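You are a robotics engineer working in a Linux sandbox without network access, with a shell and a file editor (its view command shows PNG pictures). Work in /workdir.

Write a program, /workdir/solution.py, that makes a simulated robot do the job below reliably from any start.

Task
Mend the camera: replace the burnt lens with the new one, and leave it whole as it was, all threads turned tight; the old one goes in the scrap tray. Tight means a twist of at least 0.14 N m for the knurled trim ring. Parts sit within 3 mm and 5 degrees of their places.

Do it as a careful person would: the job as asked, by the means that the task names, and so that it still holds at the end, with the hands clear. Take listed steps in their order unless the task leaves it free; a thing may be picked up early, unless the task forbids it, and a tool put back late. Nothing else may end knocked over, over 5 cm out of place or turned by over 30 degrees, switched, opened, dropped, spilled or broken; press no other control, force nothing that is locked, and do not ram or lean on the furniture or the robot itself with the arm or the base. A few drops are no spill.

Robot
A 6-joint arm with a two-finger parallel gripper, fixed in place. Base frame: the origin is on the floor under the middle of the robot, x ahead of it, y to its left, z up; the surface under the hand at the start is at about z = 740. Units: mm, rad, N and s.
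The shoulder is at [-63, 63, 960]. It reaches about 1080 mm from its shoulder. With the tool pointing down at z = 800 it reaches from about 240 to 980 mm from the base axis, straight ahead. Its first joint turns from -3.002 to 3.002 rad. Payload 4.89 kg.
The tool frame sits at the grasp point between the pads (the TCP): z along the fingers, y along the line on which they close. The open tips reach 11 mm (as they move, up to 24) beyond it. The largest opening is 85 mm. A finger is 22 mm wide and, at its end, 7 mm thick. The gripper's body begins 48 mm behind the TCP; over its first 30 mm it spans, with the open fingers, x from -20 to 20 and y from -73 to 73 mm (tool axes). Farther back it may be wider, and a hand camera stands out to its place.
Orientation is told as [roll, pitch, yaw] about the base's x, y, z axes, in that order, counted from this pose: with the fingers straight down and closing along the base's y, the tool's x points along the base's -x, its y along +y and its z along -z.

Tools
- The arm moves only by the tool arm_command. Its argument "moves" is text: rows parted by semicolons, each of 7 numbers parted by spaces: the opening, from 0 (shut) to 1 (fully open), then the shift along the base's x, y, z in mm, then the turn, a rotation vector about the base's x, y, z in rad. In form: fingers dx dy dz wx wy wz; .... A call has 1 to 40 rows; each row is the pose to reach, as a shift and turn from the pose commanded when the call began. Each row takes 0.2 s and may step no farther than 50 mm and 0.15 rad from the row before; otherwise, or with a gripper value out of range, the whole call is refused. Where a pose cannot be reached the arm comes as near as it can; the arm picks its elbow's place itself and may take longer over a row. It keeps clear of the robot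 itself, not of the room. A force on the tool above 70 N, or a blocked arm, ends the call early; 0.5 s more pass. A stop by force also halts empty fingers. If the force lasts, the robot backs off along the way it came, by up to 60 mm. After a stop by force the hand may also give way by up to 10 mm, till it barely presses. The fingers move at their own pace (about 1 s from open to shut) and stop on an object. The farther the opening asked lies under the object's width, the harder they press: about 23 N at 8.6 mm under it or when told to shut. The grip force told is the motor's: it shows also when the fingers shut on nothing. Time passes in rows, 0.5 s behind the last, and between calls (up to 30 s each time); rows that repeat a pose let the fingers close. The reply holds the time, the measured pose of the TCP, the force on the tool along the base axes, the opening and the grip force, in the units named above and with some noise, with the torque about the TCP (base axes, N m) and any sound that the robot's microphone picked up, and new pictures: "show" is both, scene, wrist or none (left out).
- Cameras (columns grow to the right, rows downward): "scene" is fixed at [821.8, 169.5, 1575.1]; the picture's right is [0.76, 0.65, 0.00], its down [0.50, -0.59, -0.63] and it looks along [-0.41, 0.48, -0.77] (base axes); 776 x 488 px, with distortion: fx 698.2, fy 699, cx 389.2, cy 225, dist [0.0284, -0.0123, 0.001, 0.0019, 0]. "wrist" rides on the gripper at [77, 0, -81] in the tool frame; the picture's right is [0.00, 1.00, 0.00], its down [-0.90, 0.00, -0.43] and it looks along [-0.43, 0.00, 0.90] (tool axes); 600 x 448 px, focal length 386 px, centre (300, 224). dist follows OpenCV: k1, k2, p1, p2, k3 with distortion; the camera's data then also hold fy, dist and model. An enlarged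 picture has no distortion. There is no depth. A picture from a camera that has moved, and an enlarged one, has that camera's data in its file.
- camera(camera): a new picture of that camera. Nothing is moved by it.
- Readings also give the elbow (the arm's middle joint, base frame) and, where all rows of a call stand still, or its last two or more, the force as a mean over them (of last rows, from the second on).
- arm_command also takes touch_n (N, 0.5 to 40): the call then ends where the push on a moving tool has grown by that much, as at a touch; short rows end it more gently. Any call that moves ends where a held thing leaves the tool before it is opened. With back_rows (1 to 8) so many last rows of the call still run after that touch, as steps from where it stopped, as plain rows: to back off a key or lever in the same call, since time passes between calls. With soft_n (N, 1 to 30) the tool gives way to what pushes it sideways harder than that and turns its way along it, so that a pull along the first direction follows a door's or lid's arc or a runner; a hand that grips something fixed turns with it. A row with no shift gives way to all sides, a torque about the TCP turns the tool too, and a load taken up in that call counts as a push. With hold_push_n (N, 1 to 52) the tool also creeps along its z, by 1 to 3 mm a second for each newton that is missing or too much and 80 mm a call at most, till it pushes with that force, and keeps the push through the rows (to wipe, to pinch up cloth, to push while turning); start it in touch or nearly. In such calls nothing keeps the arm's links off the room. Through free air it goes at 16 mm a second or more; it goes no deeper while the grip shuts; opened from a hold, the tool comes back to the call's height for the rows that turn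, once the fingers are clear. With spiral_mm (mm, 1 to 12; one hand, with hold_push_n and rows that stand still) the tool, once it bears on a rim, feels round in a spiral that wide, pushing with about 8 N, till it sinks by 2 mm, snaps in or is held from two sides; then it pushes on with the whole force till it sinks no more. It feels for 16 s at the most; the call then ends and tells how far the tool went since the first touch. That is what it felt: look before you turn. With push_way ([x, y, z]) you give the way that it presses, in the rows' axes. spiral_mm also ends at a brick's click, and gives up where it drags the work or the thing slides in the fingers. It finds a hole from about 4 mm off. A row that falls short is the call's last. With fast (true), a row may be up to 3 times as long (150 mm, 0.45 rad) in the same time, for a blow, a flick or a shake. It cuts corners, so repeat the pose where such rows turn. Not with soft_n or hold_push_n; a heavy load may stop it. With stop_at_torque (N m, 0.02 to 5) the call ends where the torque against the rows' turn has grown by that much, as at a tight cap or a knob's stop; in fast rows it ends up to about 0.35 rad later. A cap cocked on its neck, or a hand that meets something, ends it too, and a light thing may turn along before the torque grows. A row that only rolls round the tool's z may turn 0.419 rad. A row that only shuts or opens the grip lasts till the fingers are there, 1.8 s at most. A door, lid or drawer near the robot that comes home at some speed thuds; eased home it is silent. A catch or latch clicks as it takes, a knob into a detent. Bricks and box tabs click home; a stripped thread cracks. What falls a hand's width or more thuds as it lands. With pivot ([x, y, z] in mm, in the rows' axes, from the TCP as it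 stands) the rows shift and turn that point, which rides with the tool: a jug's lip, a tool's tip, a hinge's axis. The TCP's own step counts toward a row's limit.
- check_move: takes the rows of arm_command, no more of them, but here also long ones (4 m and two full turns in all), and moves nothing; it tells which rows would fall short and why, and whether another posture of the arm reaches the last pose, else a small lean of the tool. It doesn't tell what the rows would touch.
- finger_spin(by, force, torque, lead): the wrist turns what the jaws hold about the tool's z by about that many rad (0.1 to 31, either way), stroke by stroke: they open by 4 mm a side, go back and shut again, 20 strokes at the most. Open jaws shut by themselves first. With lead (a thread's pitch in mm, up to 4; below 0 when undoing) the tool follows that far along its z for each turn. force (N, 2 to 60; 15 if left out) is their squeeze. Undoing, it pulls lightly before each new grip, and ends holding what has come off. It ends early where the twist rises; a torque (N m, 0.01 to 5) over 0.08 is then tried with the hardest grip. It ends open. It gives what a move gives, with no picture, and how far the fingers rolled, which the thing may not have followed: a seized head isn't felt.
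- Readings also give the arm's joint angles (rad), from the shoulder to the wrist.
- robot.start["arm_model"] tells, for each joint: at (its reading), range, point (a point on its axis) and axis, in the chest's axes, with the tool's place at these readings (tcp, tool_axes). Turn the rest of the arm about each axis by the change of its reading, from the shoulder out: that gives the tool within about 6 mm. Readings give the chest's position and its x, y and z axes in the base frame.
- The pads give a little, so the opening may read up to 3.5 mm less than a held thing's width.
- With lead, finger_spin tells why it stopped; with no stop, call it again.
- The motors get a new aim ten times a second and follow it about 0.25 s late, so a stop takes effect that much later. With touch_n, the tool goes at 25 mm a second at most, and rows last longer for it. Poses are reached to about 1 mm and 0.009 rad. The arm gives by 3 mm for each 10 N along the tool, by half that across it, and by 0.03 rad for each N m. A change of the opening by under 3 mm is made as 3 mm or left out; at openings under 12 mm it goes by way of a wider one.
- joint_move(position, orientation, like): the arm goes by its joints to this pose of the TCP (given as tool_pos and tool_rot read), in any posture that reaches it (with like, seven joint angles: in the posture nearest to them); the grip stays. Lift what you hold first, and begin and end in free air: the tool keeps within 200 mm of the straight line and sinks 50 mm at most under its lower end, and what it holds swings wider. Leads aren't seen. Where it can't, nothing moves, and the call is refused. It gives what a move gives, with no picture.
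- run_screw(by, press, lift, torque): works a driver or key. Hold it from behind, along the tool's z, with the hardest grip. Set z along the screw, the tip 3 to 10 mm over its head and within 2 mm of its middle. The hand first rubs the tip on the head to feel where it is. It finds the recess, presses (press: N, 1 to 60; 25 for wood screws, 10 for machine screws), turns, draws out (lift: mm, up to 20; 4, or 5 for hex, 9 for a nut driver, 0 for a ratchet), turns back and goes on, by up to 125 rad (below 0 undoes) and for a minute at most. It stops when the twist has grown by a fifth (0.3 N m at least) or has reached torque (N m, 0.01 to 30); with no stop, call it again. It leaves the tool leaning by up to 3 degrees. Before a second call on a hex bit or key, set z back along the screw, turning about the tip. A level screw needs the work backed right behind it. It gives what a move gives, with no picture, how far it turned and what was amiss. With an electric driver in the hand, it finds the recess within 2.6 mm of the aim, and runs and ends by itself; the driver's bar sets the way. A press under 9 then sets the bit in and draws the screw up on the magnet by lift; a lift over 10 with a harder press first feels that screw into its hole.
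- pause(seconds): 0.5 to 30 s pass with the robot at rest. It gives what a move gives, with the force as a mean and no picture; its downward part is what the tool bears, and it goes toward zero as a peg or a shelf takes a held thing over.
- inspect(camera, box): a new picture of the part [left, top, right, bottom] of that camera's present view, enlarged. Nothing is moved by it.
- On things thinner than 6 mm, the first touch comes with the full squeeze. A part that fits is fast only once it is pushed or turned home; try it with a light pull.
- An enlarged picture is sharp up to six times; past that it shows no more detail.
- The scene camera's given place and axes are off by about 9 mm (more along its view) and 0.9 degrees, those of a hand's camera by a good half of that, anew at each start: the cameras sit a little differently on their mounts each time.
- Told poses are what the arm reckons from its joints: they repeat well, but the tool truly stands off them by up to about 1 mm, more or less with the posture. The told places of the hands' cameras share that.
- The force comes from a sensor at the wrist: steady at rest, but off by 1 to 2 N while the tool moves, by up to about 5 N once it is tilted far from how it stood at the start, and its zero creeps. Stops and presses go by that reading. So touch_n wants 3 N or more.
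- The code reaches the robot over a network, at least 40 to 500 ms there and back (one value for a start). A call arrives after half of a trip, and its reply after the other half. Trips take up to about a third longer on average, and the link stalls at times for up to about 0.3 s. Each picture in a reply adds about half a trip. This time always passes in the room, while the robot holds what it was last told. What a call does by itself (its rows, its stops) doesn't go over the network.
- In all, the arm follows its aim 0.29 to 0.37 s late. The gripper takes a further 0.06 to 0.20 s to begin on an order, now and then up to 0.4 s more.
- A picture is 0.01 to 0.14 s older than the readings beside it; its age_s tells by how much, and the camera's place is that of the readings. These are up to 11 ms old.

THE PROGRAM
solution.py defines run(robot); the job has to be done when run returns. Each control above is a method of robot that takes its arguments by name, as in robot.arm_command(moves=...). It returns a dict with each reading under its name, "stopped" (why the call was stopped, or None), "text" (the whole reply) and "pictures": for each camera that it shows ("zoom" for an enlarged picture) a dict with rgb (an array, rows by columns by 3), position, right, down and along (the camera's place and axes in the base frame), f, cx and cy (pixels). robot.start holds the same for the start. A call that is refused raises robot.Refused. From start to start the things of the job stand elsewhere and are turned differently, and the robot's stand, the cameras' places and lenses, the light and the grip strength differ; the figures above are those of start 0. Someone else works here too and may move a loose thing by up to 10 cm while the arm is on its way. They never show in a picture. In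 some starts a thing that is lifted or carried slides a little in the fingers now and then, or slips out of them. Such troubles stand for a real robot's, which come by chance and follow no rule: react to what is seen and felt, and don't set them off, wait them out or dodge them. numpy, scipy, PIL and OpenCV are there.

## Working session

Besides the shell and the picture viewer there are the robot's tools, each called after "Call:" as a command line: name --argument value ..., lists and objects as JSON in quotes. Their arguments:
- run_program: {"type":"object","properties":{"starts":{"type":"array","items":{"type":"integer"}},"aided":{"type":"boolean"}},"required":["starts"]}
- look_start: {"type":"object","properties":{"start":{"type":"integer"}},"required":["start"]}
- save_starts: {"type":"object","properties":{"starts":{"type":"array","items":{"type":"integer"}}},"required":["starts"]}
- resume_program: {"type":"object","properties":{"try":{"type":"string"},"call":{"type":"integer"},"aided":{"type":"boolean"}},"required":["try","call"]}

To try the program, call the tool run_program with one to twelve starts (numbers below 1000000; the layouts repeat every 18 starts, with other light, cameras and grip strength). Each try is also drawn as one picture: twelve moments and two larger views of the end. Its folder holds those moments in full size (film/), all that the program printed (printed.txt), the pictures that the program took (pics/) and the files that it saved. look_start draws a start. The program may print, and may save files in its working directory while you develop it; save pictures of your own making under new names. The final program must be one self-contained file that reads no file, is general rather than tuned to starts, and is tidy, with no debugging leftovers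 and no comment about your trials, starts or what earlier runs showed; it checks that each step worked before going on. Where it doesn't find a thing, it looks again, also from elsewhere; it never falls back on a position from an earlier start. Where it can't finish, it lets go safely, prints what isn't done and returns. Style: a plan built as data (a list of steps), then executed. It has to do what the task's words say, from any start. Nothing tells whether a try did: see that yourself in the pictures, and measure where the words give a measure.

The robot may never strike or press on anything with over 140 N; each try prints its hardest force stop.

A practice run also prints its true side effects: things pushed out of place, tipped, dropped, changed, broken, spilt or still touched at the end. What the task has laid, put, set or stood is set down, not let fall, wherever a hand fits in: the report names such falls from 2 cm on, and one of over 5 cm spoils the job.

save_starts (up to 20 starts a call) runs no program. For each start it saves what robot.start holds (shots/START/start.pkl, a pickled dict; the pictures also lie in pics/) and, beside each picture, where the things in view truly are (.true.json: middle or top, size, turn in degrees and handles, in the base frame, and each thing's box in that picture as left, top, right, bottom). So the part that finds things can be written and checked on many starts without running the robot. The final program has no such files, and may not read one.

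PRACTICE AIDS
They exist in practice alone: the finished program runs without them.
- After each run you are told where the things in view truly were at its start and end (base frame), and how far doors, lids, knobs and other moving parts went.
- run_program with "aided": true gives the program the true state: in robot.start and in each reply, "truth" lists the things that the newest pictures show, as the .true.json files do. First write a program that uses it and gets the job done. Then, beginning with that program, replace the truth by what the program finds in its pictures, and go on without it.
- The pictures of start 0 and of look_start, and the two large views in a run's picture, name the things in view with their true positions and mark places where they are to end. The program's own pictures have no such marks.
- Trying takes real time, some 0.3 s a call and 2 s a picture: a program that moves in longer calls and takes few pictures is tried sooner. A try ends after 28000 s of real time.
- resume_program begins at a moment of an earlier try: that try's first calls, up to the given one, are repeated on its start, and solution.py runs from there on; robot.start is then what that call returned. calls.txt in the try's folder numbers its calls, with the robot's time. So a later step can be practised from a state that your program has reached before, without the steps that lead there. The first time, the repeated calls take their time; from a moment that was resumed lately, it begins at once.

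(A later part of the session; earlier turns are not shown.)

```bash
cd /workdir && md5sum solution.py && cat runs/055_start3009/printed.txt && wc -l runs/055_start3009/calls.txt && ls runs/055_start3009 && sed -n 1,140p runs/055_start3009/calls.txt | cut -c1-170
```

```text
81ed1313e29cd5dbb830f395f2594540  solution.py
Trouble: the fingers have missed the lamp ring
Trouble: the fingers have missed the lamp ring
Trouble: the fingers have missed the lamp ring
Trouble: the fingers have missed the lamp ring
Trouble: the fingers have missed the lamp ring
The camera is mended.
457 runs/055_start3009/calls.txt
calls.txt
film
film.png
pics
printed.txt
solution.py
1 0.1 s camera
2 0.2 s camera
3 4.5 s check_move
4 7.4 s arm_command
5 7.5 s camera
6 8.1 s inspect
7 10.0 s arm_command
8 11.3 s arm_command
9 11.3 s inspect
10 12.9 s arm_command
11 13.0 s inspect
12 16.4 s arm_command
13 16.5 s inspect
14 21.5 s arm_command
15 23.0 s arm_command
16 23.1 s inspect
17 26.5 s arm_command
18 26.6 s inspect
19 26.9 s check_move
20 28.0 s arm_command
21 29.7 s arm_command
22 29.8 s camera
23 30.9 s inspect
24 33.5 s inspect
25 33.7 s check_move
26 35.6 s arm_command
27 35.7 s camera
28 35.9 s check_move
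29 37.8 s arm_command
30 37.8 s camera
31 38.0 s check_move
32 39.9 s arm_command
33 40.0 s camera
34 42.1 s arm_command
35 42.2 s check_move
36 44.1 s arm_command
37 44.2 s camera
38 47.3 s arm_command
39 50.0 s arm_command
40 51.1 s arm_command
41 52.9 s arm_command
42 54.8 s arm_command
43 56.5 s arm_command
44 56.6 s inspect
45 58.8 s arm_command
46 60.9 s arm_command
47 63.0 s arm_command
48 65.1 s arm_command
49 132.4 s finger_spin
50 133.5 s arm_command
51 135.4 s arm_command
52 135.5 s inspect
53 136.1 s check_move
54 137.7 s arm_command
55 142.3 s arm_command
56 142.4 s camera
57 142.6 s inspect
58 144.8 s arm_command
59 151.1 s arm_command
60 153.5 s arm_command
61 155.4 s arm_command
62 157.1 s arm_command
63 157.2 s inspect
64 158.8 s arm_command
65 160.5 s arm_command
66 162.3 s arm_command
67 162.4 s inspect
68 164.4 s arm_command
69 166.3 s arm_command
70 168.3 s arm_command
71 170.2 s arm_command
72 172.3 s arm_command
73 174.2 s arm_command
74 174.3 s inspect
75 174.6 s check_move
76 175.7 s arm_command
77 178.8 s arm_command
78 178.9 s camera
79 179.0 s inspect
80 180.6 s arm_command
81 185.3 s arm_command
82 187.7 s arm_command
83 189.2 s arm_command
84 191.3 s arm_command
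85 191.4 s inspect
86 193.0 s arm_command
87 194.1 s arm_command
88 196.2 s arm_command
89 196.3 s inspect
90 198.6 s arm_command
91 200.7 s arm_command
92 202.4 s arm_command
93 204.1 s arm_command
94 205.8 s arm_command
95 207.5 s arm_command
96 209.2 s arm_command
97 210.9 s arm_command
98 212.6 s arm_command
99 214.3 s arm_command
100 216.8 s arm_command
101 216.9 s inspect
102 217.2 s check_move
103 218.3 s arm_command
104 220.9 s arm_command
105 220.9 s camera
106 221.1 s inspect
107 223.4 s arm_command
108 228.1 s arm_command
109 230.5 s arm_command
110 232.0 s arm_command
111 233.5 s arm_command
112 233.6 s inspect
113 235.3 s arm_command
114 236.9 s arm_command
115 239.5 s arm_command
116 239.6 s inspect
117 242.3 s arm_command
118 244.4 s arm_command
119 246.5 s arm_command
120 248.4 s arm_command
121 250.1 s arm_command
122 250.2 s inspect
123 250.4 s check_move
124 251.5 s arm_command
125 254.0 s arm_command
126 254.1 s inspect
127 255.8 s arm_command
128 255.9 s inspect
129 257.5 s arm_command
130 261.2 s arm_command
131 263.6 s arm_command
132 265.1 s arm_command
133 266.6 s arm_command
134 266.7 s inspect
135 269.7 s arm_command
136 269.8 s check_move
137 270.9 s arm_command
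138 272.0 s arm_command
139 272.1 s inspect
140 272.5 s inspect
```

```bash
cd /workdir && wc -l src/*.py && cat src/c_job.py
```

```text
  538 src/a_vision.py
  117 src/b_arm.py
  924 src/c_job.py
  135 src/z_dev.py
 1714 total


# ---------------------------------------------------------------- the things on the bench

def discs(*sizes):
    """Points that fill level discs, each given by its radius and height."""
    filled = [np.vstack([grid(radius, 6), circle(radius, 24)[0]]) + height * UP for radius, height in sizes]
    return np.vstack([points[apart(points, UP) < size[0] + 0.1] for points, size in zip(filled, sizes)])


def slab(half_x, half_y, height):
    return grid(1.0, 0.125) * [half_x, half_y, 0] + height * UP


BASE_TOP = np.vstack([slab(50, 45, 8), slab(76, 14, 8), discs((33, 25), (25, 31.7))])
BASE_RESTS = [Pose.upright(np.zeros(3), yaw) for yaw in np.radians([0, 30, 60])]


@dataclass(eq=False)
class Thing:
    name: str
    outline: Callable
    top: np.ndarray         # points that bound it from above
    period: float           # the turn after which it looks the same, 0 if it is round
    steps: int              # how many turns within a period are tried when looking for it
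    falls: tuple = ()       # tilts at which it may come to lie when it has fallen over
    sure: float = 0.6       # the share of its outline that has to lie on edges
    coloured_right: Callable = lambda view, pose: True
    pose: Pose = None       # where it was last seen

    @property
    def radius(self):
        return float(apart(self.top, UP).max())

    @property
    def height(self):
        return float(self.top[:, 2].max())

    @property
    def yaws(self):
        return np.arange(self.steps) * self.period / self.steps

    def middle(self, pose):
        return pose.apply(self.height / 2 * UP)

    def corners(self, pose):
        return pose.apply(np.vstack([self.top, self.top * [1, 1, 0]]))

    def rests(self, tilts):
        """The ways in which it may lie at some tilts on level ground at the origin."""
        poses = [Pose(np.zeros(3), Rotation.from_euler("yz", [tilt, yaw]).as_matrix()) for tilt in tilts
                 for yaw in (self.yaws if abs(np.sin(tilt)) < 0.1 else np.arange(24) * np.pi / 12)]
        return [pose.shifted(-at_height(self.middle(pose), self.corners(pose)[:, 2].min())) for pose in poses]


@dataclass(eq=False)
class Part(Thing):
    mounted_outline: Callable = None
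    width: float = 0.0          # between the pads
    slack: float = 0.0          # how much wider the fingers open to go round it
    squeeze: float = 10.0       # how far under its width the fingers are told to go
    grip_height: float = 0.0    # of the TCP over its underside
    waist: float = 0.0          # where along its axis it is gripped when it has fallen over
    flange: float = 0.0         # how much wider it is for that grip
    lean_back: float = 0.4      # of the hand for that grip
    seat: float = 0.0           # height of its underside over the bench when it is in place
    thread: float = 0.0         # how much higher it rests before it is screwed on
    entry: float = 0.0          # height at which it may first meet what it goes on
    guided: float = 0.0         # from this far over its rest it slides home by itself
    press: float = 1.5          # how far past its seat it is pushed; a lightly held part would cock
    guide: "Part" = None        # the part that it goes over
    home: Pose = None           # how it sat in the camera

    def width_at(self, pose):
        return self.width + self.flange * (pose.tilt > FALLEN)

    def opening_at(self, pose):
        return self.width_at(pose) + self.slack

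    def clear_of(self, pose, tool):
        """The place to which the tool has to draw back for its fingertips to be clear of the part."""
        return tool.apply((tool.local(self.corners(pose))[:, 2].min() - 32) * UP)


def lens(name, green):
    return Part(name, partial(lens_outline, board_shade=GREENER if green else ANY),
                np.vstack([slab(12, 12, 5.5), discs((7, 24))]), np.pi / 2, 6, (1.83, np.pi),
                coloured_right=partial(has_board, green),
                mounted_outline=partial(lens_outline, board_shade=GREENER if green else REDDER, sunk=4),
                width=14, slack=16, squeeze=14, grip_height=33, waist=10.5, flange=10, lean_back=0.28,
                seat=26, entry=32, guided=1.3)


def fit_base(view, outline, guess, yaws):
    """Fits the base to a view that may not be calibrated yet."""
    poses = [Pose.upright(guess.position + rise * UP, yaw) for yaw in yaws for rise in (-10, 0, 10)]
    guesses = [pose for _, pose in match(view, outline, poses, grid(24, 2), 1.5, count=3, spacing=0)]
    return best_fit([view], outline, guesses, np.diag([3, 3, 8, 0.01, 0.01, 0.1]), (4, 2.5, 1.5, 0.8))


def fit_level(view, thing, guess, radius):
    """Fits a thing that stands upright at a known height, within `radius` of a guess."""
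    poses = [guess.spun(turn) for turn in np.unique(np.linspace(0, thing.period, 3 * thing.steps, endpoint=False))]
    pace = max(1.2, radius / 14)
    guesses = match(view, thing.outline, poses, grid(radius, pace), pace / 1.5, count=3, spacing=0)
    return best_fit([view], thing.outline, [pose for _, pose in guesses], LEVEL)


def fit_askew(view, thing, guess, radius):
    """Fits a thing that may lie higher than guessed, or lean on something."""
    towards = (view.eye - guess.position) / (view.eye - guess.position)[2]
    tilts = [np.zeros(3), *circle(0.22, 6)[0], *circle(0.45, 10)[0]]
    poses = [guess.spun(yaw).nudged(np.array([*rise * towards, *tilt]))
             for yaw in thing.yaws for tilt in tilts for rise in (-5, 0, 6, 13, 22)]
    guesses = match(view, thing.outline, poses, grid(radius, 1.6), 1.0, count=10, spacing=0)
    return best_fit([view], thing.outline, [guess] + [pose for _, pose in guesses], LOOSE)


def fit_fallen(view, thing, place, radius):
    """Fits a thing that lies on its side or its head, within `radius` of a place."""
    poses = [rest.shifted(place) for rest in thing.rests(thing.falls)]
    guesses = match(view, thing.outline, poses, grid(radius, 1.6), 1.0, count=24, spacing=0)
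    found = [(poses[0], 0.0)]
    for rough in [pose for _, pose in guesses if thing.coloured_right(view, pose)][:8]:
        _, guess = match(view, thing.outline, [rough.spun(yaw) for yaw in thing.yaws], grid(0.8, 0.8), 0.6)[0]
        arm = guess.position - thing.middle(guess)
        turns = [[*np.cross(turn, arm), *turn] for turn in 0.1 * np.eye(3)]
        found.append(fit([view], thing.outline, guess, np.vstack([np.diag([3, 3, 1, 0, 0, 0])[:3], turns])))
    return max(found, key=lambda item: item[1])


class BenchMap:
    """Which places round the camera were seen to be bare bench."""

    CELL = 3.0

    def __init__(self, centre):
        cells = centre + grid(420, self.CELL)
        self.cells = cells.reshape(int(np.sqrt(len(cells))), -1, 3)
        self.range = apart(self.cells, centre)
        self.seen = np.zeros(self.range.shape, bool)
        self.plain = self.seen.copy()
        self.tint = None

    def read(self, view):
        """The places that a view shows, and those of them that are smooth and of the bench's tint."""
        light = np.log(view.blurred(1.5) + 8)
        uv = view.project(self.cells)
        shown = view.shows(uv)
        steep = ndimage.maximum_filter(np.hypot(*np.gradient(light, axis=(0, 1))).max(-1), 3)
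        smooth = shown & (sample(steep, uv) < 0.03)
        tint = sample(light[..., ::2] - light[..., 1:2], uv)
        if self.tint is None:
            self.tint = np.median(tint[smooth & (self.range < 220)], 0)
        return shown, smooth & (np.linalg.norm(tint - self.tint, axis=-1) < 0.17)

    def add(self, view):
        shown, plain = self.read(view)
        self.seen |= shown
        self.plain |= plain

    def strike_out(self, view, spot, radius):
        """Takes in what has come to stand near a spot.  Tells whether there was anything."""
        shown, plain = self.read(view)
        taken = ndimage.binary_opening(shown & ~plain) & (apart(self.cells, spot) < radius)
        self.plain &= ~taken
        return taken.any()

    def newcomers(self, view):
        """Where a view shows something on the bare bench that was not there before, the largest first."""
        shown, plain = self.read(view)
        was_free = ndimage.binary_erosion(self.plain | ~self.seen, iterations=2)
        labels, count = ndimage.label(ndimage.binary_opening(shown & ~plain & was_free))
        patches = sorted((labels == label + 1 for label in range(count)), key=np.sum, reverse=True)
        return [self.cells[patch].mean(0) for patch in patches if 15 < patch.sum() < 900
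                and plain[ndimage.binary_dilation(patch, iterations=3) & ~patch].mean() > 0.3]

    def clutter(self):
        """Places taken by things that are no part of the job."""
        return self.cells[::2, ::2][ndimage.binary_opening(self.seen & ~self.plain)[::2, ::2]]

    def room(self):
        """For each place, its distance from all that is not the bare bench round the camera."""
        labels = ndimage.label(ndimage.binary_opening(self.plain, iterations=3))[0]
        bench = np.isin(labels, labels[self.range < 110]) & (labels > 0)
        return ndimage.distance_transform_edt(np.pad(bench, 1))[1:-1, 1:-1] * self.CELL


def clearance(tool, opening, points):
    """How near the hand comes to any of the points on its way in; below zero if it meets one."""
    boxes = np.vstack([finger_boxes(opening), [[[-45, -75, 0], [45, 75, -48]], [[40, -30, 0], [105, 30, -60]]]])
    boxes[:, 0, 2] = -400
    local = tool.local(points)[:, None]
    beyond = np.maximum(boxes[:, 0] - local, local - boxes[:, 1])
    distance = np.linalg.norm(np.maximum(beyond, 0), axis=-1) + np.minimum(beyond.max(-1), 0)
    return float(distance.min(initial=100.0))


def fingertips(tool, opening):
    return tool.apply([[x, y, tip_reach(opening)] for x in (-11, 11) for y in (-opening / 2 - 7, opening / 2 + 7)])


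def leaning(axis, most=np.pi):
    """The least turn that brings the vertical onto an axis, or towards it by `most` rad."""
    hinge = np.cross(UP, axis)
    return Rotation.from_rotvec(unit(hinge) * min(most, np.arctan2(np.linalg.norm(hinge), axis[2]))).as_matrix()


# ---------------------------------------------------------------- the job

class Job:
    def __init__(self, robot):
        self.robot = robot
        self.arm = Arm(robot)
        self.camera = WristCamera(self.arm)
        self.base = self.bench = self.held = self.grip = None
        self.home_yaw = 0.0
        self.sightings = []
        self.trim = Part("trim ring", trim_outline, discs((29.5, 13.9)), np.pi / 10, 4, (np.pi / 2, np.pi),
                         mounted_outline=partial(trim_outline, mounted=True),
                         width=58.5, slack=13.5, grip_height=20.5, waist=8,
                         seat=26.6, thread=2.9, entry=45, guided=6)
        self.dome = Part("dome", dome_outline, discs((25.3, 2), (23.3, 17), (20.5, 27), (14, 35), (5, 39.5)),
                         0.0, 1, (1.7, 2.05, 2.4, 2.78, np.pi), sure=0.42,
                         mounted_outline=partial(cap_outline, count=160),
                         width=46, slack=19, squeeze=3, grip_height=28, waist=7, flange=4, lean_back=0.8,
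                         seat=32, entry=42, guided=4, press=-0.5)
        self.lamp = Part("lamp ring", lamp_outline, discs((19, 7.7), (16.5, 9)), np.pi / 6, 4, (np.pi / 2, np.pi),
                         coloured_right=has_lamps_on_top, mounted_outline=lamp_outline,
                         width=37.5, slack=14.5, grip_height=24, waist=6, seat=32, entry=50, guided=10)
        self.old_lens, self.new_lens = lens("burnt lens", green=False), lens("new lens", green=True)
        self.trim.guide, self.dome.guide, self.lamp.guide = self.dome, self.lamp, self.new_lens
        self.tray = Thing("scrap tray", tray_outline, rectangle(60, 55, 20, span=1)[0] + 26 * UP, np.pi, 12, sure=0.4)
        self.things = [self.trim, self.dome, self.lamp, self.old_lens, self.new_lens, self.tray]

    # ------------------------------------------------------------ getting about

    @property
    def bench_height(self):
        return self.base.position[2]

    def upright(self, turn=0.0, lean=0.0):
        """The aim with the fingers down, the hand turned from its usual yaw and leaning so that its camera rises."""
        return np.array([0, lean, self.home_yaw + turn])

    def aim_of(self, tool):
        aim = Rotation.from_matrix(tool.turn @ FINGERS_DOWN).as_euler("xyz")
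        aim[2] = self.home_yaw + wrap(aim[2] - self.home_yaw)
        return aim

    def standing(self):
        return [thing for thing in self.things if thing.pose and thing is not self.held]

    def obstacles(self, but=None):
        return np.vstack([self.base.apply(BASE_TOP)]
                         + [thing.corners(thing.pose) for thing in self.standing() if thing is not but])

    def travel(self, point, aim, lowest=0.0):
        """Goes over a point, clear of all that may stand on the way and with the TCP not below `lowest`."""
        here, points = self.arm.position, self.obstacles()
        way = (point - here)[:2]
        share = np.clip((points - here)[:, :2] @ way / max(way @ way, 1e-6), 0, 1)
        near = points[apart(points, here[:2] + share[:, None] * way) < 80]
        loose = [thing.height for thing in self.standing() if apart(thing.pose.position, self.base.position) > 5]
        hang = max(25.0, self.held.corners(self.grip)[:, 2].max()) if self.held else 25.0
        height = near[:, 2].max(initial=self.bench_height + max(loose + [26])) + 9 + hang
        if here[2] < height - 2:
            self.arm.go(at_height(here, height), pace=15)
        if abs(self.arm.aim[1]) > 0.6:
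            self.arm.go(aim=np.array([0, 0, self.arm.aim[2]]))
        self.arm.go(at_height(point, max(height, lowest)), aim, pace=20 if self.held else 40)

    def stand_back(self, point, back, height, side=0.0):
        """Takes the hand to where its camera overlooks a point."""
        ahead = heading(self.home_yaw)
        station = at_height(point - back * ahead + side * np.cross(UP, ahead), self.bench_height + height)
        for _ in range(8):
            if self.arm.reaches(station, self.upright()):
                break
            station -= 25 * unit(at_height(station, 0))
        self.travel(station, self.upright(), station[2])

    def grips_from_above(self, part, pose):
        """The ways to grip a standing part, each as the pose of the tool and a cost.  The best follow its lean."""
        axes = [pose.axis, UP] if pose.tilt > 0.05 else [UP]
        for (rank, axis), turn, extra in product(enumerate(axes), np.radians(np.arange(-90, 91, 15)), (0, 2, 4)):
            hand = leaning(axis) @ tool_pose(UP, self.upright(turn)).turn
            place = part.middle(pose) + (part.grip_height + extra - part.height / 2) * axis
            yield Pose(place, hand), abs(turn) + 1.5 * extra + rank * (30 + 50 * abs(hand[:, 1] @ pose.axis))

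    def grips_across(self, part, pose):
< truncated lines 297-618 >
...or _ in range(5):
            self.lift(part)
            if abs(self.hanging_tilt()) < FALLEN:
                return
            self.turn_over()
        raise Trouble(f"the {part.name} cannot be stood upright")

    def lift(self, part):
        if self.held is not part:
            if self.held:
                self.lay_aside(self.held)
            self.reach_round(part)
            self.take_hold(part)
        pose = self.held_pose()
        clear = self.bench_height + (part.entry + 4 if apart(pose.position, self.base.position) < 30 else 15)
        rise = clear - part.corners(pose)[:, 2].min()
        if rise > 0 and self.arm.move(self.arm.position + rise * UP, pace=3, touch=40):
            raise Trouble(f"the {part.name} does not come free")
        self.measure_grip()

    def hanging_tilt(self):
        """By how much the hand has to lean for the held part to be upright."""
        return np.arctan2(self.grip.axis[0], -self.grip.axis[2])

    def turn_over(self):
        """Lays the held part down with the hand leaning sideways: upright, or failing that on its side."""
        part, spot = self.held, self.free_spot(60)
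        self.measure_grip()
        tilt = self.hanging_tilt()
        on_edge = np.pi / 2 in part.falls and tilt > 2
        lean = np.clip(tilt - np.pi / 2 * on_edge, 0, MOST_LEAN) * (tilt < 3.0)
        outward = np.arctan2(spot[1], spot[0])
        tools = [self.resting(tool_pose(spot, [0, lean, outward + turn]), spot[2]) for turn in LEAN_TURNS]
        self.put_down(self.roomiest(part, self.arm.gap, [(tool, 0) for tool in tools]))
        if part.pose.tilt < 0.9:
            part.pose = Pose.upright(at_height(part.pose.position, spot[2]))

    def measure_grip(self):
        """Sees how the held part sits in the fingers, where it may have slid or swung.  Gives the view."""
        part, tool, last = self.held, self.arm.tool, self.held_pose()
        outline = part.outline
        if part is self.dome:
            outline = partial(outline, squeeze=max(0.0, 1 - self.arm.gap / 46.9) * self.grip.turn[1])
        view = self.camera.close_up(part.middle(last), part.radius + 18)
        x, y, z = tool.turn.T
        still = np.zeros(3)
        slight = np.array([[*0.3 * x, *still], [*0.7 * y, *still], [*still, *0.1 * last.axis]])
        slid = np.vstack([slight, [[*3 * x, *still], [*3 * z, *still], [*still, *0.1 * y], [*still, *0.01 * x]]])
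        spun = [last.spun(spin) for spin in (part.yaws if part is self.trim else [0])]
        swung = [pose.nudged(np.array([*still, *swing * y]))
                 for swing in np.radians(np.arange(-40, 41, 5)) for pose in spun]
        guesses = match(view, outline, swung, grid(15, 1.2) @ np.array([x, z, y]), 0.8, count=4, spacing=0)
        pose, quality = best_fit([view], outline, spun, slight)
        other, better = best_fit([view], outline, [pose] + [guess for _, guess in guesses], slid)
        if better > quality + 0.12:
            pose, quality = other, better
        if quality > 0.7 * part.sure:
            self.grip = tool.relative(pose.spun_like(last, part.period))
        return view

    def hand_for(self, target, most=0.4):
        """The pose of the tool that brings the held part to an upright pose, leaning by `most` rad at most."""
        hanging = FINGERS_DOWN @ self.grip.turn
        lean = leaning(hanging[:, 2], most if hanging[2, 2] < np.cos(0.025) else 0).T
        yaw = target.yaw - Pose(UP, leaning(hanging[:, 2]).T @ hanging).yaw
        turn = Pose.upright(UP, yaw).turn @ lean @ FINGERS_DOWN
        return Pose(target.position - turn @ self.grip.position, turn)

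    def turn_needed(self, target):
        """How far from its usual yaw the hand has to turn to bring the held part to a pose."""
        return self.aim_of(self.hand_for(target))[2] - self.home_yaw

    def release(self):
        part = self.held
        part.pose, self.held = self.held_pose(), None
        self.arm.set_fingers(self.arm.gap + part.slack)
        self.arm.go(part.clear_of(part.pose, self.arm.tool), pace=8)

    def resting(self, tool, height):
        """The tool's pose raised or lowered until the held part or the fingers just rest at a height."""
        points = np.vstack([self.held.corners(tool.carry(self.grip)), fingertips(tool, self.arm.gap)])
        return tool.shifted((height - points[:, 2].min()) * UP)

    def put_down(self, tool):
        """Lowers the held part until it touches, with the tool about at a pose, and lets go of it."""
        down = tool.position
        self.arm.go(at_height(down, self.arm.position[2]), self.aim_of(tool))
        floor = down + (self.bench_height - 6 - fingertips(tool, self.arm.gap)[:, 2].min()) * UP
        touched = self.arm.lower(down + 4 * UP, pace=3, touch=5) or self.arm.lower(floor, pace=0.8, touch=3.5)
        if not touched or self.arm.position[2] > down[2] + 10:
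            self.arm.go(self.arm.position + 25 * UP)
            self.bench.plain &= apart(self.bench.cells, down) > 10
            raise Trouble(f"the {self.held.name} has not come to rest")
        self.release()

    def set_down(self, spot):
        """Stands the held part on a level surface and sees that it has stayed there."""
        part, target = self.held, Pose.upright(spot)
        self.measure_grip()
        turn = self.aim_of(self.best_hand(part, target))[2] - self.home_yaw
        self.put_down(self.resting(self.hand_for(target.spun(turn - self.turn_needed(target))), spot[2]))
        part.pose = Pose.upright(at_height(part.pose.position, spot[2]), part.pose.yaw)
        part.pose = self.examine(part, part.pose) or part.pose

    def sight_dome(self, view):
        """Notes where the dome stands, which has play, as seen through the held trim ring.  Tells if it is there."""
        guesses = [self.base.shifted(self.dome.seat * UP + shift) for shift in grid(1.2, 1.2)]
        pose, quality = best_fit([view], self.dome.mounted_outline, guesses, LEVEL)
        there = quality > 0.47 and apart(pose.position, self.base.position) < 3
        if there:
            self.dome.pose = Pose.upright(pose.position)
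        return there

    def tool_for(self, foot):
        """Where the TCP has to be for the held part's underside to be at a point."""
        return foot - self.arm.tool.turn @ self.grip.position

    def line_up(self, seat, offset, tolerance):
        """Brings the held part level and just over what it goes on.  Tells whether it got there untouched."""
        part = self.held
        centre = (part.guide.pose if part.guide else self.base).position
        mouth = Pose(at_height(centre + offset, self.bench_height + part.entry + 3), seat.turn)
        tool = self.hand_for(mouth)
        if np.abs(self.aim_of(tool) - self.arm.aim).max() > 0.01:
            self.arm.go(at_height(tool.position, self.arm.position[2]), self.aim_of(tool))
        over = self.tool_for(mouth.position)
        if self.arm.position[2] > over[2] + 1.5:
            self.arm.settle(over, 0.8)
            if self.arm.lower(over, pace=3, touch=5, leg=20):
                return False
        self.arm.settle(over, tolerance)
        return True

    def sink_to(self, height):
        """Lowers the held part straight down to a height over the bench.  Tells whether it got there untouched."""
        goal = self.tool_for(self.base.position + height * UP)
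        return not self.arm.move(at_height(self.arm.position, goal[2]), pace=1, touch=3.5)

    def insert(self, seat):
        """Feels the held part into its place, trying a little to each side if it does not go in."""
        part, ahead = self.held, heading(self.arm.aim[2])
        offsets = [forth * ahead + side * np.cross(UP, ahead) for forth, side in SEARCH_PATTERN]
        self.measure_grip()
        self.line_up(seat, offsets[0], 1.0)
        for trial, offset in enumerate(offsets):
            view = self.measure_grip()
            guide_there = part is not self.trim or self.sight_dome(view)
            if self.line_up(seat, offset, 0.35) and self.sink_to(max(part.entry - 8, part.seat + 2)):
                if part.guide:
                    self.arm.settle(self.tool_for(seat.position + offset), 0.35)
                self.sink_to(part.seat - part.press)
            height = self.held_pose().position[2] - self.bench_height
            if height < part.seat + part.thread + min(part.guided, 1.3 + trial / 2):
                return
            self.arm.go(self.arm.position + max(3, part.entry + 3 - height) * UP, pace=3)
            if not guide_there:
                break
        self.lay_aside(part)
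        raise Trouble(f"the {part.name} does not go in")

    # ------------------------------------------------------------ the steps

    def unscrew(self, part):
        if not self.in_camera(part):
            return
        self.reach_round(part)
        for _ in range(3):
            stop = self.arm.spin(by=-25, force=30, lead=-THREAD_PITCH)
            part.pose = part.pose.spun(-self.arm.reply.get("fingers rolled", 0.0))
            if "come off" in stop:
                part.pose = Pose.upright(self.arm.position - (part.grip_height + 1) * UP, part.pose.yaw)
                self.take_hold(part)
                return
        self.arm.set_fingers(part.width + part.slack)
        raise Trouble(f"the {part.name} has not come off its thread")

    def lay_aside(self, part):
        self.pick_up(part)
        self.set_down(self.free_spot(part.radius))

    def in_tray(self, part):
        x, y, z = self.tray.pose.local(part.middle(part.pose))
        return part is not self.held and abs(x) < 52 and abs(y) < 47 and z < 22

    def scrap(self, part):
        if not self.in_tray(part):
            self.pick_up(part)
            self.find_tray()
            self.travel(self.tray.pose.position, self.upright())
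            self.set_down(at_height(self.tray.pose.position, self.bench_height + TRAY_FLOOR))
        self.check_scrap(part)

    def check_scrap(self, part):
        self.arm.set_fingers(FULL_OPENING)
        self.find_tray()
        self.confirm(part, self.examine(part, part.pose))
        if not self.in_tray(part):
            raise Trouble(f"the {part.name} is not in the tray")

    def check_seat(self, part):
        """Looks whether a part that was left in its place is still there."""
        if self.seated(part):
            self.travel(self.base.position, self.upright())
            self.confirm(part, self.check_mounted(part))

    def install(self, part):
        """Puts a part in its place, turned as it was, once all that goes under it is in place."""
        if self.seated(part):
            return
        if part.guide and not self.held and apart(part.pose.position, self.base.position) > 50:
            self.check_seat(part.guide)
            self.install(part.guide)
        self.pick_up(part)
        seat = Pose.upright(self.base.position + part.seat * UP, part.home.yaw)
        if abs(self.turn_needed(seat)) > 1.1:
            seat = seat.spun_like(seat.spun(-self.turn_needed(seat)), part.period)
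        tool = self.hand_for(seat)
        self.travel(tool.position, self.aim_of(tool))
        self.insert(seat)
        self.release()
        self.confirm(part, self.check_mounted(part))
        if not self.seated(part):
            raise Trouble(f"the {part.name} does not sit right")

    def tighten(self, part):
        self.install(part)
        self.reach_round(part)
        for _ in range(3):
            stop = self.arm.spin(by=20, force=20, lead=THREAD_PITCH, torque=TIGHTENING_TORQUE)
            if stop:
                break
        self.arm.set_fingers(FULL_OPENING)
        self.arm.go(self.arm.position + 45 * UP, pace=8)
        self.arm.go(aim=self.upright())
        self.confirm(part, self.check_mounted(part))
        down = self.seated(part) and part.pose.position[2] < part.home.position[2] + 1.2
        if "torque asked for" not in stop or not down:
            self.unscrew(part)
            raise Trouble(f"the {part.name} has not gone tight on its seat")

    def withdraw(self):
        self.stand_back(self.base.position, 150, 190)

    # ------------------------------------------------------------ when things go wrong

    def take_stock(self):
        """Finds out whether the part is still in the fingers."""
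        self.arm.gripping = False
        self.arm.move()
        if self.held and not self.arm.holds():
            pose = self.held_pose()
            self.held.pose = Pose.upright(at_height(pose.position, self.bench_height), pose.yaw)
            lost, self.held = self.held, None
            self.arm.go(self.arm.position + 15 * UP)
            self.arm.set_fingers(FULL_OPENING)
            self.search(lost)
        self.arm.gripping = self.held is not None

    def attempt(self, action, *arguments):
        for trial in range(6):
            try:
                if trial:
                    self.take_stock()
                action(self, *arguments)
                return True
            except (Trouble, self.robot.Refused, ValueError, IndexError, cv2.error) as trouble:
                print("Trouble:", trouble)
        return False

    def let_go(self):
        """Lowers the held part until it rests on whatever is under it, and opens the fingers."""
        if self.held:
            self.arm.lower(at_height(self.arm.position, self.bench_height + 15), pace=2, touch=4)
            self.release()

    def give_up(self):
        if self.held and not self.attempt(Job.lay_aside, self.held):
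            self.attempt(Job.let_go)
        self.attempt(Job.withdraw)


def plan(job):
    return [
        ("find the camera", Job.find_camera),
        ("calibrate the wrist camera", Job.calibrate_camera),
        ("find the tray, the new lens and free room", Job.survey),
        ("feel the height of the bench", Job.feel_bench),
        ("unscrew the trim ring", Job.unscrew, job.trim),
        ("lay the trim ring aside", Job.lay_aside, job.trim),
        ("lay the dome aside", Job.lay_aside, job.dome),
        ("lay the lamp ring aside", Job.lay_aside, job.lamp),
        ("put the burnt lens in the scrap tray", Job.scrap, job.old_lens),
        ("measure the empty socket", Job.measure_socket),
        ("put the new lens in", Job.install, job.new_lens),
        ("put the lamp ring back", Job.install, job.lamp),
        ("put the dome back", Job.install, job.dome),
        ("put the trim ring back", Job.install, job.trim),
        ("turn the trim ring tight", Job.tighten, job.trim),
        ("see that the burnt lens is still in the tray", Job.scrap, job.old_lens),
        ("take the hand away", Job.withdraw),
    ]


def run(robot):
    job = Job(robot)
    steps = plan(job)
    for index, (_, action, *arguments) in enumerate(steps):
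        if not job.attempt(action, *arguments):
            job.give_up()
            print("Not done:", "; ".join(description for description, *_ in steps[index:]))
            return
    print("The camera is mended.")
```

```bash
cd /workdir && sed -n 294,622p src/c_job.py
```

```text
        on_head = pose.tilt > 2.9
        way = pose.turn[:, 0] if on_head else -pose.axis
        facing = np.arctan2(way[1], way[0]) - self.home_yaw
        turns = wrap(facing + np.arange(0, 2 * np.pi - 0.1, part.period or 0.3) * on_head)
        aims = [(turn, lean, abs(turn) + 8 * (lean == 0)) for turn in set(turns) for lean in (-part.lean_back, 0)
                if abs(turn) < 2.6]
        for (turn, lean, cost), extra in product(aims + [(wrap(facing + np.pi), 0, 30)], (0, 3, 6, 9)):
            tool = tool_pose(pose.apply(part.waist * UP), self.upright(turn, lean))
            tool = tool.shifted((8 - tip_reach(width)) * tool.axis)
            rise = max(0, ground + 1 - fingertips(tool, width)[:, 2].min()) + extra
            yield tool.shifted(rise * UP), cost + 1.5 * extra

    def roomiest(self, part, width, choices):
        """Of some (pose of the tool, cost) at a part, the pose in reach that leaves most room for the hand."""
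        choices, openings = list(choices), (width, width + part.slack)
        known, clutter = (points[apart(points, choices[0][0].position) < 350]
                          for points in (self.obstacles(but=part), self.bench.clutter()))
        tall_clutter = np.vstack([clutter[::3] + 80 * UP, clutter[::3] + 200 * UP])

        def merit(choice):
            tool, cost = choice
            room, low_room, high_room = (min(clearance(tool, opening, points) for opening in openings)
                                         for points in (known, clutter + 7 * UP, tall_clutter))
            ground = fingertips(tool, width)[:, 2].min() - self.bench_height
            return (min(room, 10) + 0.3 * min(low_room, 10) + 0.05 * np.clip(high_room, 0, 20) - cost
                    + 10 * min(room, 0) + 2 * min(low_room, 0) + 10 * min(ground, 0))

        for tool, _ in sorted(choices, key=merit, reverse=True):
            if tool.axis[2] < -0.99 or self.arm.reaches(tool.position, self.aim_of(tool)):
                return tool
        raise Trouble(f"the hand cannot be brought to lean with the {part.name}")

    def best_hand(self, part, pose):
        grips = self.grips_across if pose.tilt > FALLEN else self.grips_from_above
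        return self.roomiest(part, part.width_at(pose), grips(part, pose))

    # ------------------------------------------------------------ the camera's base and the bench

    def find_camera(self):
        scene = View(self.robot.camera(camera="scene")["pictures"]["scene"])
        guesses = sweep(scene, base_outline, BASE_RESTS, BENCH_HEIGHT * UP, 1050, pace=4, count=3)
        places = [pose.position for score, pose in guesses if score > 0.65]
        start = np.arctan2(self.arm.position[1], self.arm.position[0])
        places += [at_height(800 * heading(start + turn), BENCH_HEIGHT) for turn in (0, -0.4, 0.4, -0.8)]
        for place in places:
            self.base, self.home_yaw = Pose.upright(place), np.arctan2(place[1], place[0])
            self.stand_back(place, 90, 190)
            for _, guess in sweep(self.camera.wide(), base_outline, BASE_RESTS, place, 200, pace=4, count=2):
                view = self.camera.close_up(guess.position, 90, margin=8)
                pose, quality = fit_base(view, base_outline, guess, np.radians(np.arange(-90, 90, 7.5)))
                if quality > 0.5:
                    self.base = Pose.upright(at_height(pose.position, BENCH_HEIGHT), pose.yaw)
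                    self.home_yaw = np.arctan2(pose.position[1], pose.position[0])
                    self.sightings = [(view, base_outline, pose)]
                    self.assume_whole()
                    return
        raise Trouble("the camera is not to be seen")

    def assume_whole(self):
        for part in (self.trim, self.dome, self.lamp, self.old_lens):
            part.pose = self.base.shifted(part.seat * UP)

    def sight_base(self, outline, stations):
        """Adds views of the base from some stations (shift, turn) and calibrates the camera anew."""
        for shift, turn in stations:
            self.arm.go(self.base.position + shift, self.upright(turn))
            view = self.camera.close_up(self.base.position + 15 * UP, 75, margin=6)
            pose, quality = fit_base(view, outline, self.base, [self.base.yaw])
            if quality > 0.4:
                self.sightings.append((view, outline, pose))
        self.camera.fix, self.base, qualities = calibrate(self.sightings, self.base, self.camera.fix)
        self.sightings = [(view, outline, None) for view, outline, _ in self.sightings]
        if len(qualities) < 4 or np.median(qualities) < 0.45:
            raise Trouble("the views of the base do not agree")

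    def calibrate_camera(self):
        ahead = heading(self.home_yaw)
        side, high = np.cross(UP, ahead), 100 * UP
        self.travel(self.base.position - 50 * ahead, self.upright(), self.bench_height + 110)
        self.sight_base(base_outline, [(high - 30 * ahead + 45 * side, 0), (high - 30 * ahead - 45 * side, 0),
                                       (high, -np.pi / 2), (high, np.pi / 2), (high, 0)])
        self.assume_whole()

    def measure_socket(self):
        self.arm.set_fingers(60)
        self.travel(self.base.position, self.upright())
        self.sight_base(partial(base_outline, closed=False),
                        [(70 * UP, -np.pi / 2), (70 * UP, np.pi / 2), (90 * UP, 0), (60 * UP, 0)])
        self.new_lens.home = self.lamp.home = self.base

    def overlook(self, *more):
        """Wide views of the whole workplace, one at a time."""
        for back, side in ((90, 0), (200, -140), (280, 0), (200, 140), *more):
            self.stand_back(self.base.position, back, 210, side)
            yield self.look_round()

    def survey(self):
        views = []
        for view in self.overlook():
            views.append(view)
            for thing in (self.tray, self.new_lens):
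                thing.pose = thing.pose or self.verify(thing, self.spot(thing, view, self.base.position, 320))
        for thing in (self.tray, self.new_lens):
            if not thing.pose:
                self.search(thing)
        self.bench = BenchMap(self.base.position)
        for view in views:
            self.bench.add(self.mask(view, self.things, BASE_TOP, margin=7))

    def feel_bench(self):
        self.arm.set_fingers(30)
        spot = self.free_spot(25)
        if not self.arm.lower(spot + (tip_reach(30) + 6) * UP, pace=3, touch=5):
            if not self.arm.lower(spot + (tip_reach(30) - 12) * UP, pace=0.8, touch=3.5):
                raise Trouble("the bench is not where it seemed to be")
        rise = self.arm.position[2] - tip_reach(self.arm.gap) - self.bench_height
        self.arm.go(self.arm.position + 20 * UP)
        self.base = self.base.shifted(rise * UP)
        self.camera.fix[:3] -= rise * self.camera.mount.turn[2]
        for thing in self.things:
            thing.pose = thing.pose.shifted(rise * UP)

    def free_spot(self, radius):
        """Takes the hand over bare bench with room for a part and the fingers, and gives that spot."""
        for _ in range(6):
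            cells, room = self.bench.cells.reshape(-1, 3), self.bench.room().ravel()
            cells, room = cells[room > radius + 10][::5], room[room > radius + 10][::5]
            room = np.minimum(room, cKDTree(self.obstacles()[:, :2]).query(cells[:, :2])[0])
            outward = apart(cells, UP) - apart(self.base.position, UP)
            cost = (apart(cells, self.base.position) + np.maximum(outward + 50, 0)
                    + 6 * np.maximum(radius + 45 - room, 0))
            choices = (at_height(cell, self.bench_height) for cell in cells[np.argsort(cost)[:200:10]])
            spot = next((spot for spot in choices if self.arm.reaches(spot + 100 * UP, self.upright())), None)
            if spot is None:
                break
            self.travel(spot, self.upright())
            if not self.bench.strike_out(self.look_round(), spot, radius + 12):
                return spot
        raise Trouble("there is no free place on the bench")

    # ------------------------------------------------------------ finding things

    def mask(self, view, things, base_top, margin):
        for thing in things:
            view.cover(thing.corners(thing.pose), margin)
        view.cover(self.base.apply(np.vstack([base_top, base_top * [1, 1, 0]])), margin)
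        return view

    def mask_held(self, view):
        if self.held:
            view.cover(self.held.corners(self.held_pose()), margin=6)
        return view

    def look_round(self):
        return self.mask_held(self.camera.wide(margin=4))

    def examine(self, thing, guess, radius=10):
        """The pose of a thing that lies about as guessed, from a close-up; None if it is not there."""
        radius = max(radius, thing.radius / 3)
        view = self.mask_held(self.camera.close_up(thing.middle(guess), thing.radius + radius + 8))
        place = at_height(thing.middle(guess), self.bench_height)
        pose, quality = guess, 0.0
        for fitter, start in ((fit_level, Pose.upright(place, guess.yaw)), (fit_fallen, place), (fit_askew, guess)):
            other, better = fitter(view, thing, start, radius)
            if better > quality + 0.12 and self.could_lie(thing, other) and thing.coloured_right(view, other):
                pose, quality = other, better
            if max(quality, better) > thing.sure + 0.2 or thing is self.tray:
                break
        sure = 0.45 if FALLEN < pose.tilt < np.pi - FALLEN else thing.sure
        return pose.spun_like(thing.pose or guess, thing.period) if quality > sure else None

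    def could_lie(self, thing, pose):
        """Whether a pose keeps a thing out of the bench and the camera's base."""
        corners = thing.corners(pose)
        ground = self.bench_height + 25 * (apart(corners, self.base.position) < 30)
        return (corners[:, 2] - ground).min() > -6

    def spot(self, thing, view, centre, radius, tilts=(0,)):
        """The poses round a point at which a wide view may show a thing."""
        centre, pace = at_height(centre, self.bench_height), max(2.5, thing.radius / 12)
        guesses = sweep(view, thing.outline, thing.rests(tilts), centre, radius, pace, count=3)
        return [guess for score, guess in guesses if score > 0.25]

    def verify(self, thing, guesses, radius=10):
        """The first pose of a thing that a close-up bears out; None if there is none."""
        return next(filter(None, (self.examine(thing, guess, radius) for guess in guesses)), None)

    def sightings_of(self, thing):
        """Tries one place after the other: on the camera, round the thing's last place, everywhere."""
        centre = (thing.pose or self.base).position
        if isinstance(thing, Part) and thing.pose and apart(centre, self.base.position) < 50:
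            self.stand_back(self.base.position, 10, 110)
            yield self.check_mounted(thing)
            yield self.examine(thing, self.base.shifted((thing.seat + 4) * UP), 16)
        for back, side in ((0, 0), (90, 0), (30, -80)):
            self.stand_back(centre, back, 170, side)
            yield self.scan(thing, self.look_round(), centre, 170)
        for view in self.overlook((400, 130), (400, -130), (40, -200), (40, 200)):
            yield self.scan(thing, view, self.base.position, 400)

    def scan(self, thing, view, centre, radius):
        """Looks for a thing between the others: standing, newly on the bench, or fallen on the tray or the base."""
        others = [other for other in self.standing() if other is not thing]
        self.mask(view, [other for other in others if other is not self.tray], discs((33, 25)), margin=1)
        guesses = self.spot(thing, view, centre, radius)
        if self.bench and thing.falls:
            for pose in (self.tray.pose, self.base):
                guesses += self.spot(thing, view, pose.position, 70, thing.falls)
            for place in self.bench.newcomers(self.mask(view, others, BASE_TOP, margin=3))[2::-1]:
                parallax = (view.eye - place) * thing.height / 2 / (view.eye - place)[2]
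                guesses.insert(0, Pose.upright(at_height(place + parallax, self.bench_height)))
        return self.verify(thing, guesses, radius=14)

    def search(self, thing):
        if not self.held:
            self.arm.set_fingers(FULL_OPENING)
        pose = next(filter(None, self.sightings_of(thing)), None)
        if not pose:
            raise Trouble(f"the {thing.name} is not to be seen")
        thing.pose = pose

    def confirm(self, thing, pose):
        """Notes where a thing was seen, or searches for it if it was not."""
        if pose:
            thing.pose = pose
        else:
            self.search(thing)

    def find_tray(self):
        self.stand_back(self.tray.pose.position, -20, 80)
        self.confirm(self.tray, self.examine(self.tray, self.tray.pose))

    def in_camera(self, part):
        """Whether a part was last seen standing on the camera's axis."""
        return part is not self.held and apart(part.pose.position, self.base.position) < 3 and part.pose.tilt < 0.07

    def seated(self, part):
        rise = part.pose.position[2] - self.bench_height - part.seat
        square = part is not self.new_lens or abs(wrap(part.pose.yaw - self.base.yaw, part.period)) < 0.08
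        return self.in_camera(part) and square and -2 < rise < 2 + part.thread

    def poise(self, part, tool):
        """Takes the hand to just clear of a part, on its way in to a pose."""
        over, aim = part.clear_of(part.pose, tool), self.aim_of(tool)
        self.travel(over, aim, over[2] + 50 * abs(aim[1]))
        self.arm.go(over, pace=5, touch=8)

    def hover_over(self, part):
        """Brings the open hand over a part, wherever it now is, and gives the tool's pose for the grip."""
        for _ in range(6):
            last = part.pose
            self.arm.set_fingers(part.opening_at(last))
            if self.in_camera(part):
                tool = tool_pose(last.position + part.grip_height * UP, self.upright())
                self.travel(tool.position, self.upright())
                pose = self.check_mounted(part)
            else:
                tool = self.best_hand(part, last)
                if last.tilt > FALLEN:
                    self.travel(part.middle(last), self.aim_of(tool) * UP)
                else:
                    self.poise(part, tool)
                pose = self.examine(part, last)
            self.confirm(part, pose)
            shift = part.middle(part.pose) - part.middle(last)
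            if np.linalg.norm(shift) < 4 and part.pose.axis @ last.axis > 0.99:
                if pose and pose.tilt < FALLEN:
                    return tool.shifted(shift)
                self.arm.set_fingers(part.opening_at(part.pose))
                tool = self.best_hand(part, part.pose)
                self.poise(part, tool)
                return tool
        raise Trouble(f"the {part.name} does not stay in one place")

    def check_mounted(self, part):
        """The pose of a part that should sit in its place, from a close-up; None if it is not there."""
        expected = Pose.upright(self.base.position + part.seat * UP, part.pose.yaw)
        view = self.camera.close_up(part.middle(expected), part.radius + 12)
        poses = [expected.shifted(height * UP).spun(yaw) for height in (0, 3, 7, 12, 17) for yaw in part.yaws]
        guesses = [pose for _, pose in match(view, part.mounted_outline, poses, grid(3, 0.75), 0.5, 4, 0)]
        askew, better = best_fit([view], part.mounted_outline, [expected, *guesses], LOOSE)
        places = [expected.position, (expected.position + at_height(askew.position, expected.position[2])) / 2]
        level = [Pose.upright(place, pose.yaw) for place in places for pose in (expected, askew)]
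        pose, quality = best_fit([view], part.mounted_outline, level, LEVEL)
        under_seat = part.middle(askew)[2] < part.middle(expected)[2] - 1.5
        if better > quality + (-0.05 if part is self.trim else 0.1) and not under_seat:
            pose, quality = askew, better
            if part is self.dome:
                pose = Pose.upright(part.middle(askew) - part.height / 2 * UP)
        return pose.spun_like(expected, part.period) if quality > 0.47 else None

    # ------------------------------------------------------------ handling

    def held_pose(self):
        return self.arm.tool.carry(self.grip)

    def reach_round(self, part):
        """Puts the open fingers round a part."""
        tool = self.hover_over(part)
        part.home = part.home or part.pose
        self.arm.settle(tool.apply(tool.local(self.arm.position) * UP), 1.0)
        touched = self.arm.lower(tool.position, pace=2.5, touch=6, leg=15, back=-tool.axis)
        if touched and np.linalg.norm(self.arm.position - tool.position) > 3:
            raise Trouble(f"the fingers have met something on their way round the {part.name}")
        self.arm.settle(tool.position, 0.5)

    def take_hold(self, part):
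        width = part.width_at(part.pose)
        self.arm.set_fingers(width - part.squeeze)
        if abs(self.arm.gap - width) > 3.5 or not self.arm.holds():
            self.arm.set_fingers(width + part.slack)
            raise Trouble(f"the fingers have missed the {part.name}")
        self.arm.gripping = True
        seen = self.arm.tool.relative(part.pose)
        square = seen.nudged(np.array([0, 0, 0, *np.cross(seen.axis, seen.axis * [1, 0, 1])]))
        self.held, self.grip = part, square.shifted(part.middle(seen) * [1, 0, 1] - part.middle(square))

    def pick_up(self, part):
        """Lifts a part and has it hang upright from the hand."""
        for _ in range(5):
            self.lift(part)
            if abs(self.hanging_tilt()) < FALLEN:
                return
            self.turn_over()
        raise Trouble(f"the {part.name} cannot be stood upright")

    def lift(self, part):
        if self.held is not part:
            if self.held:
```

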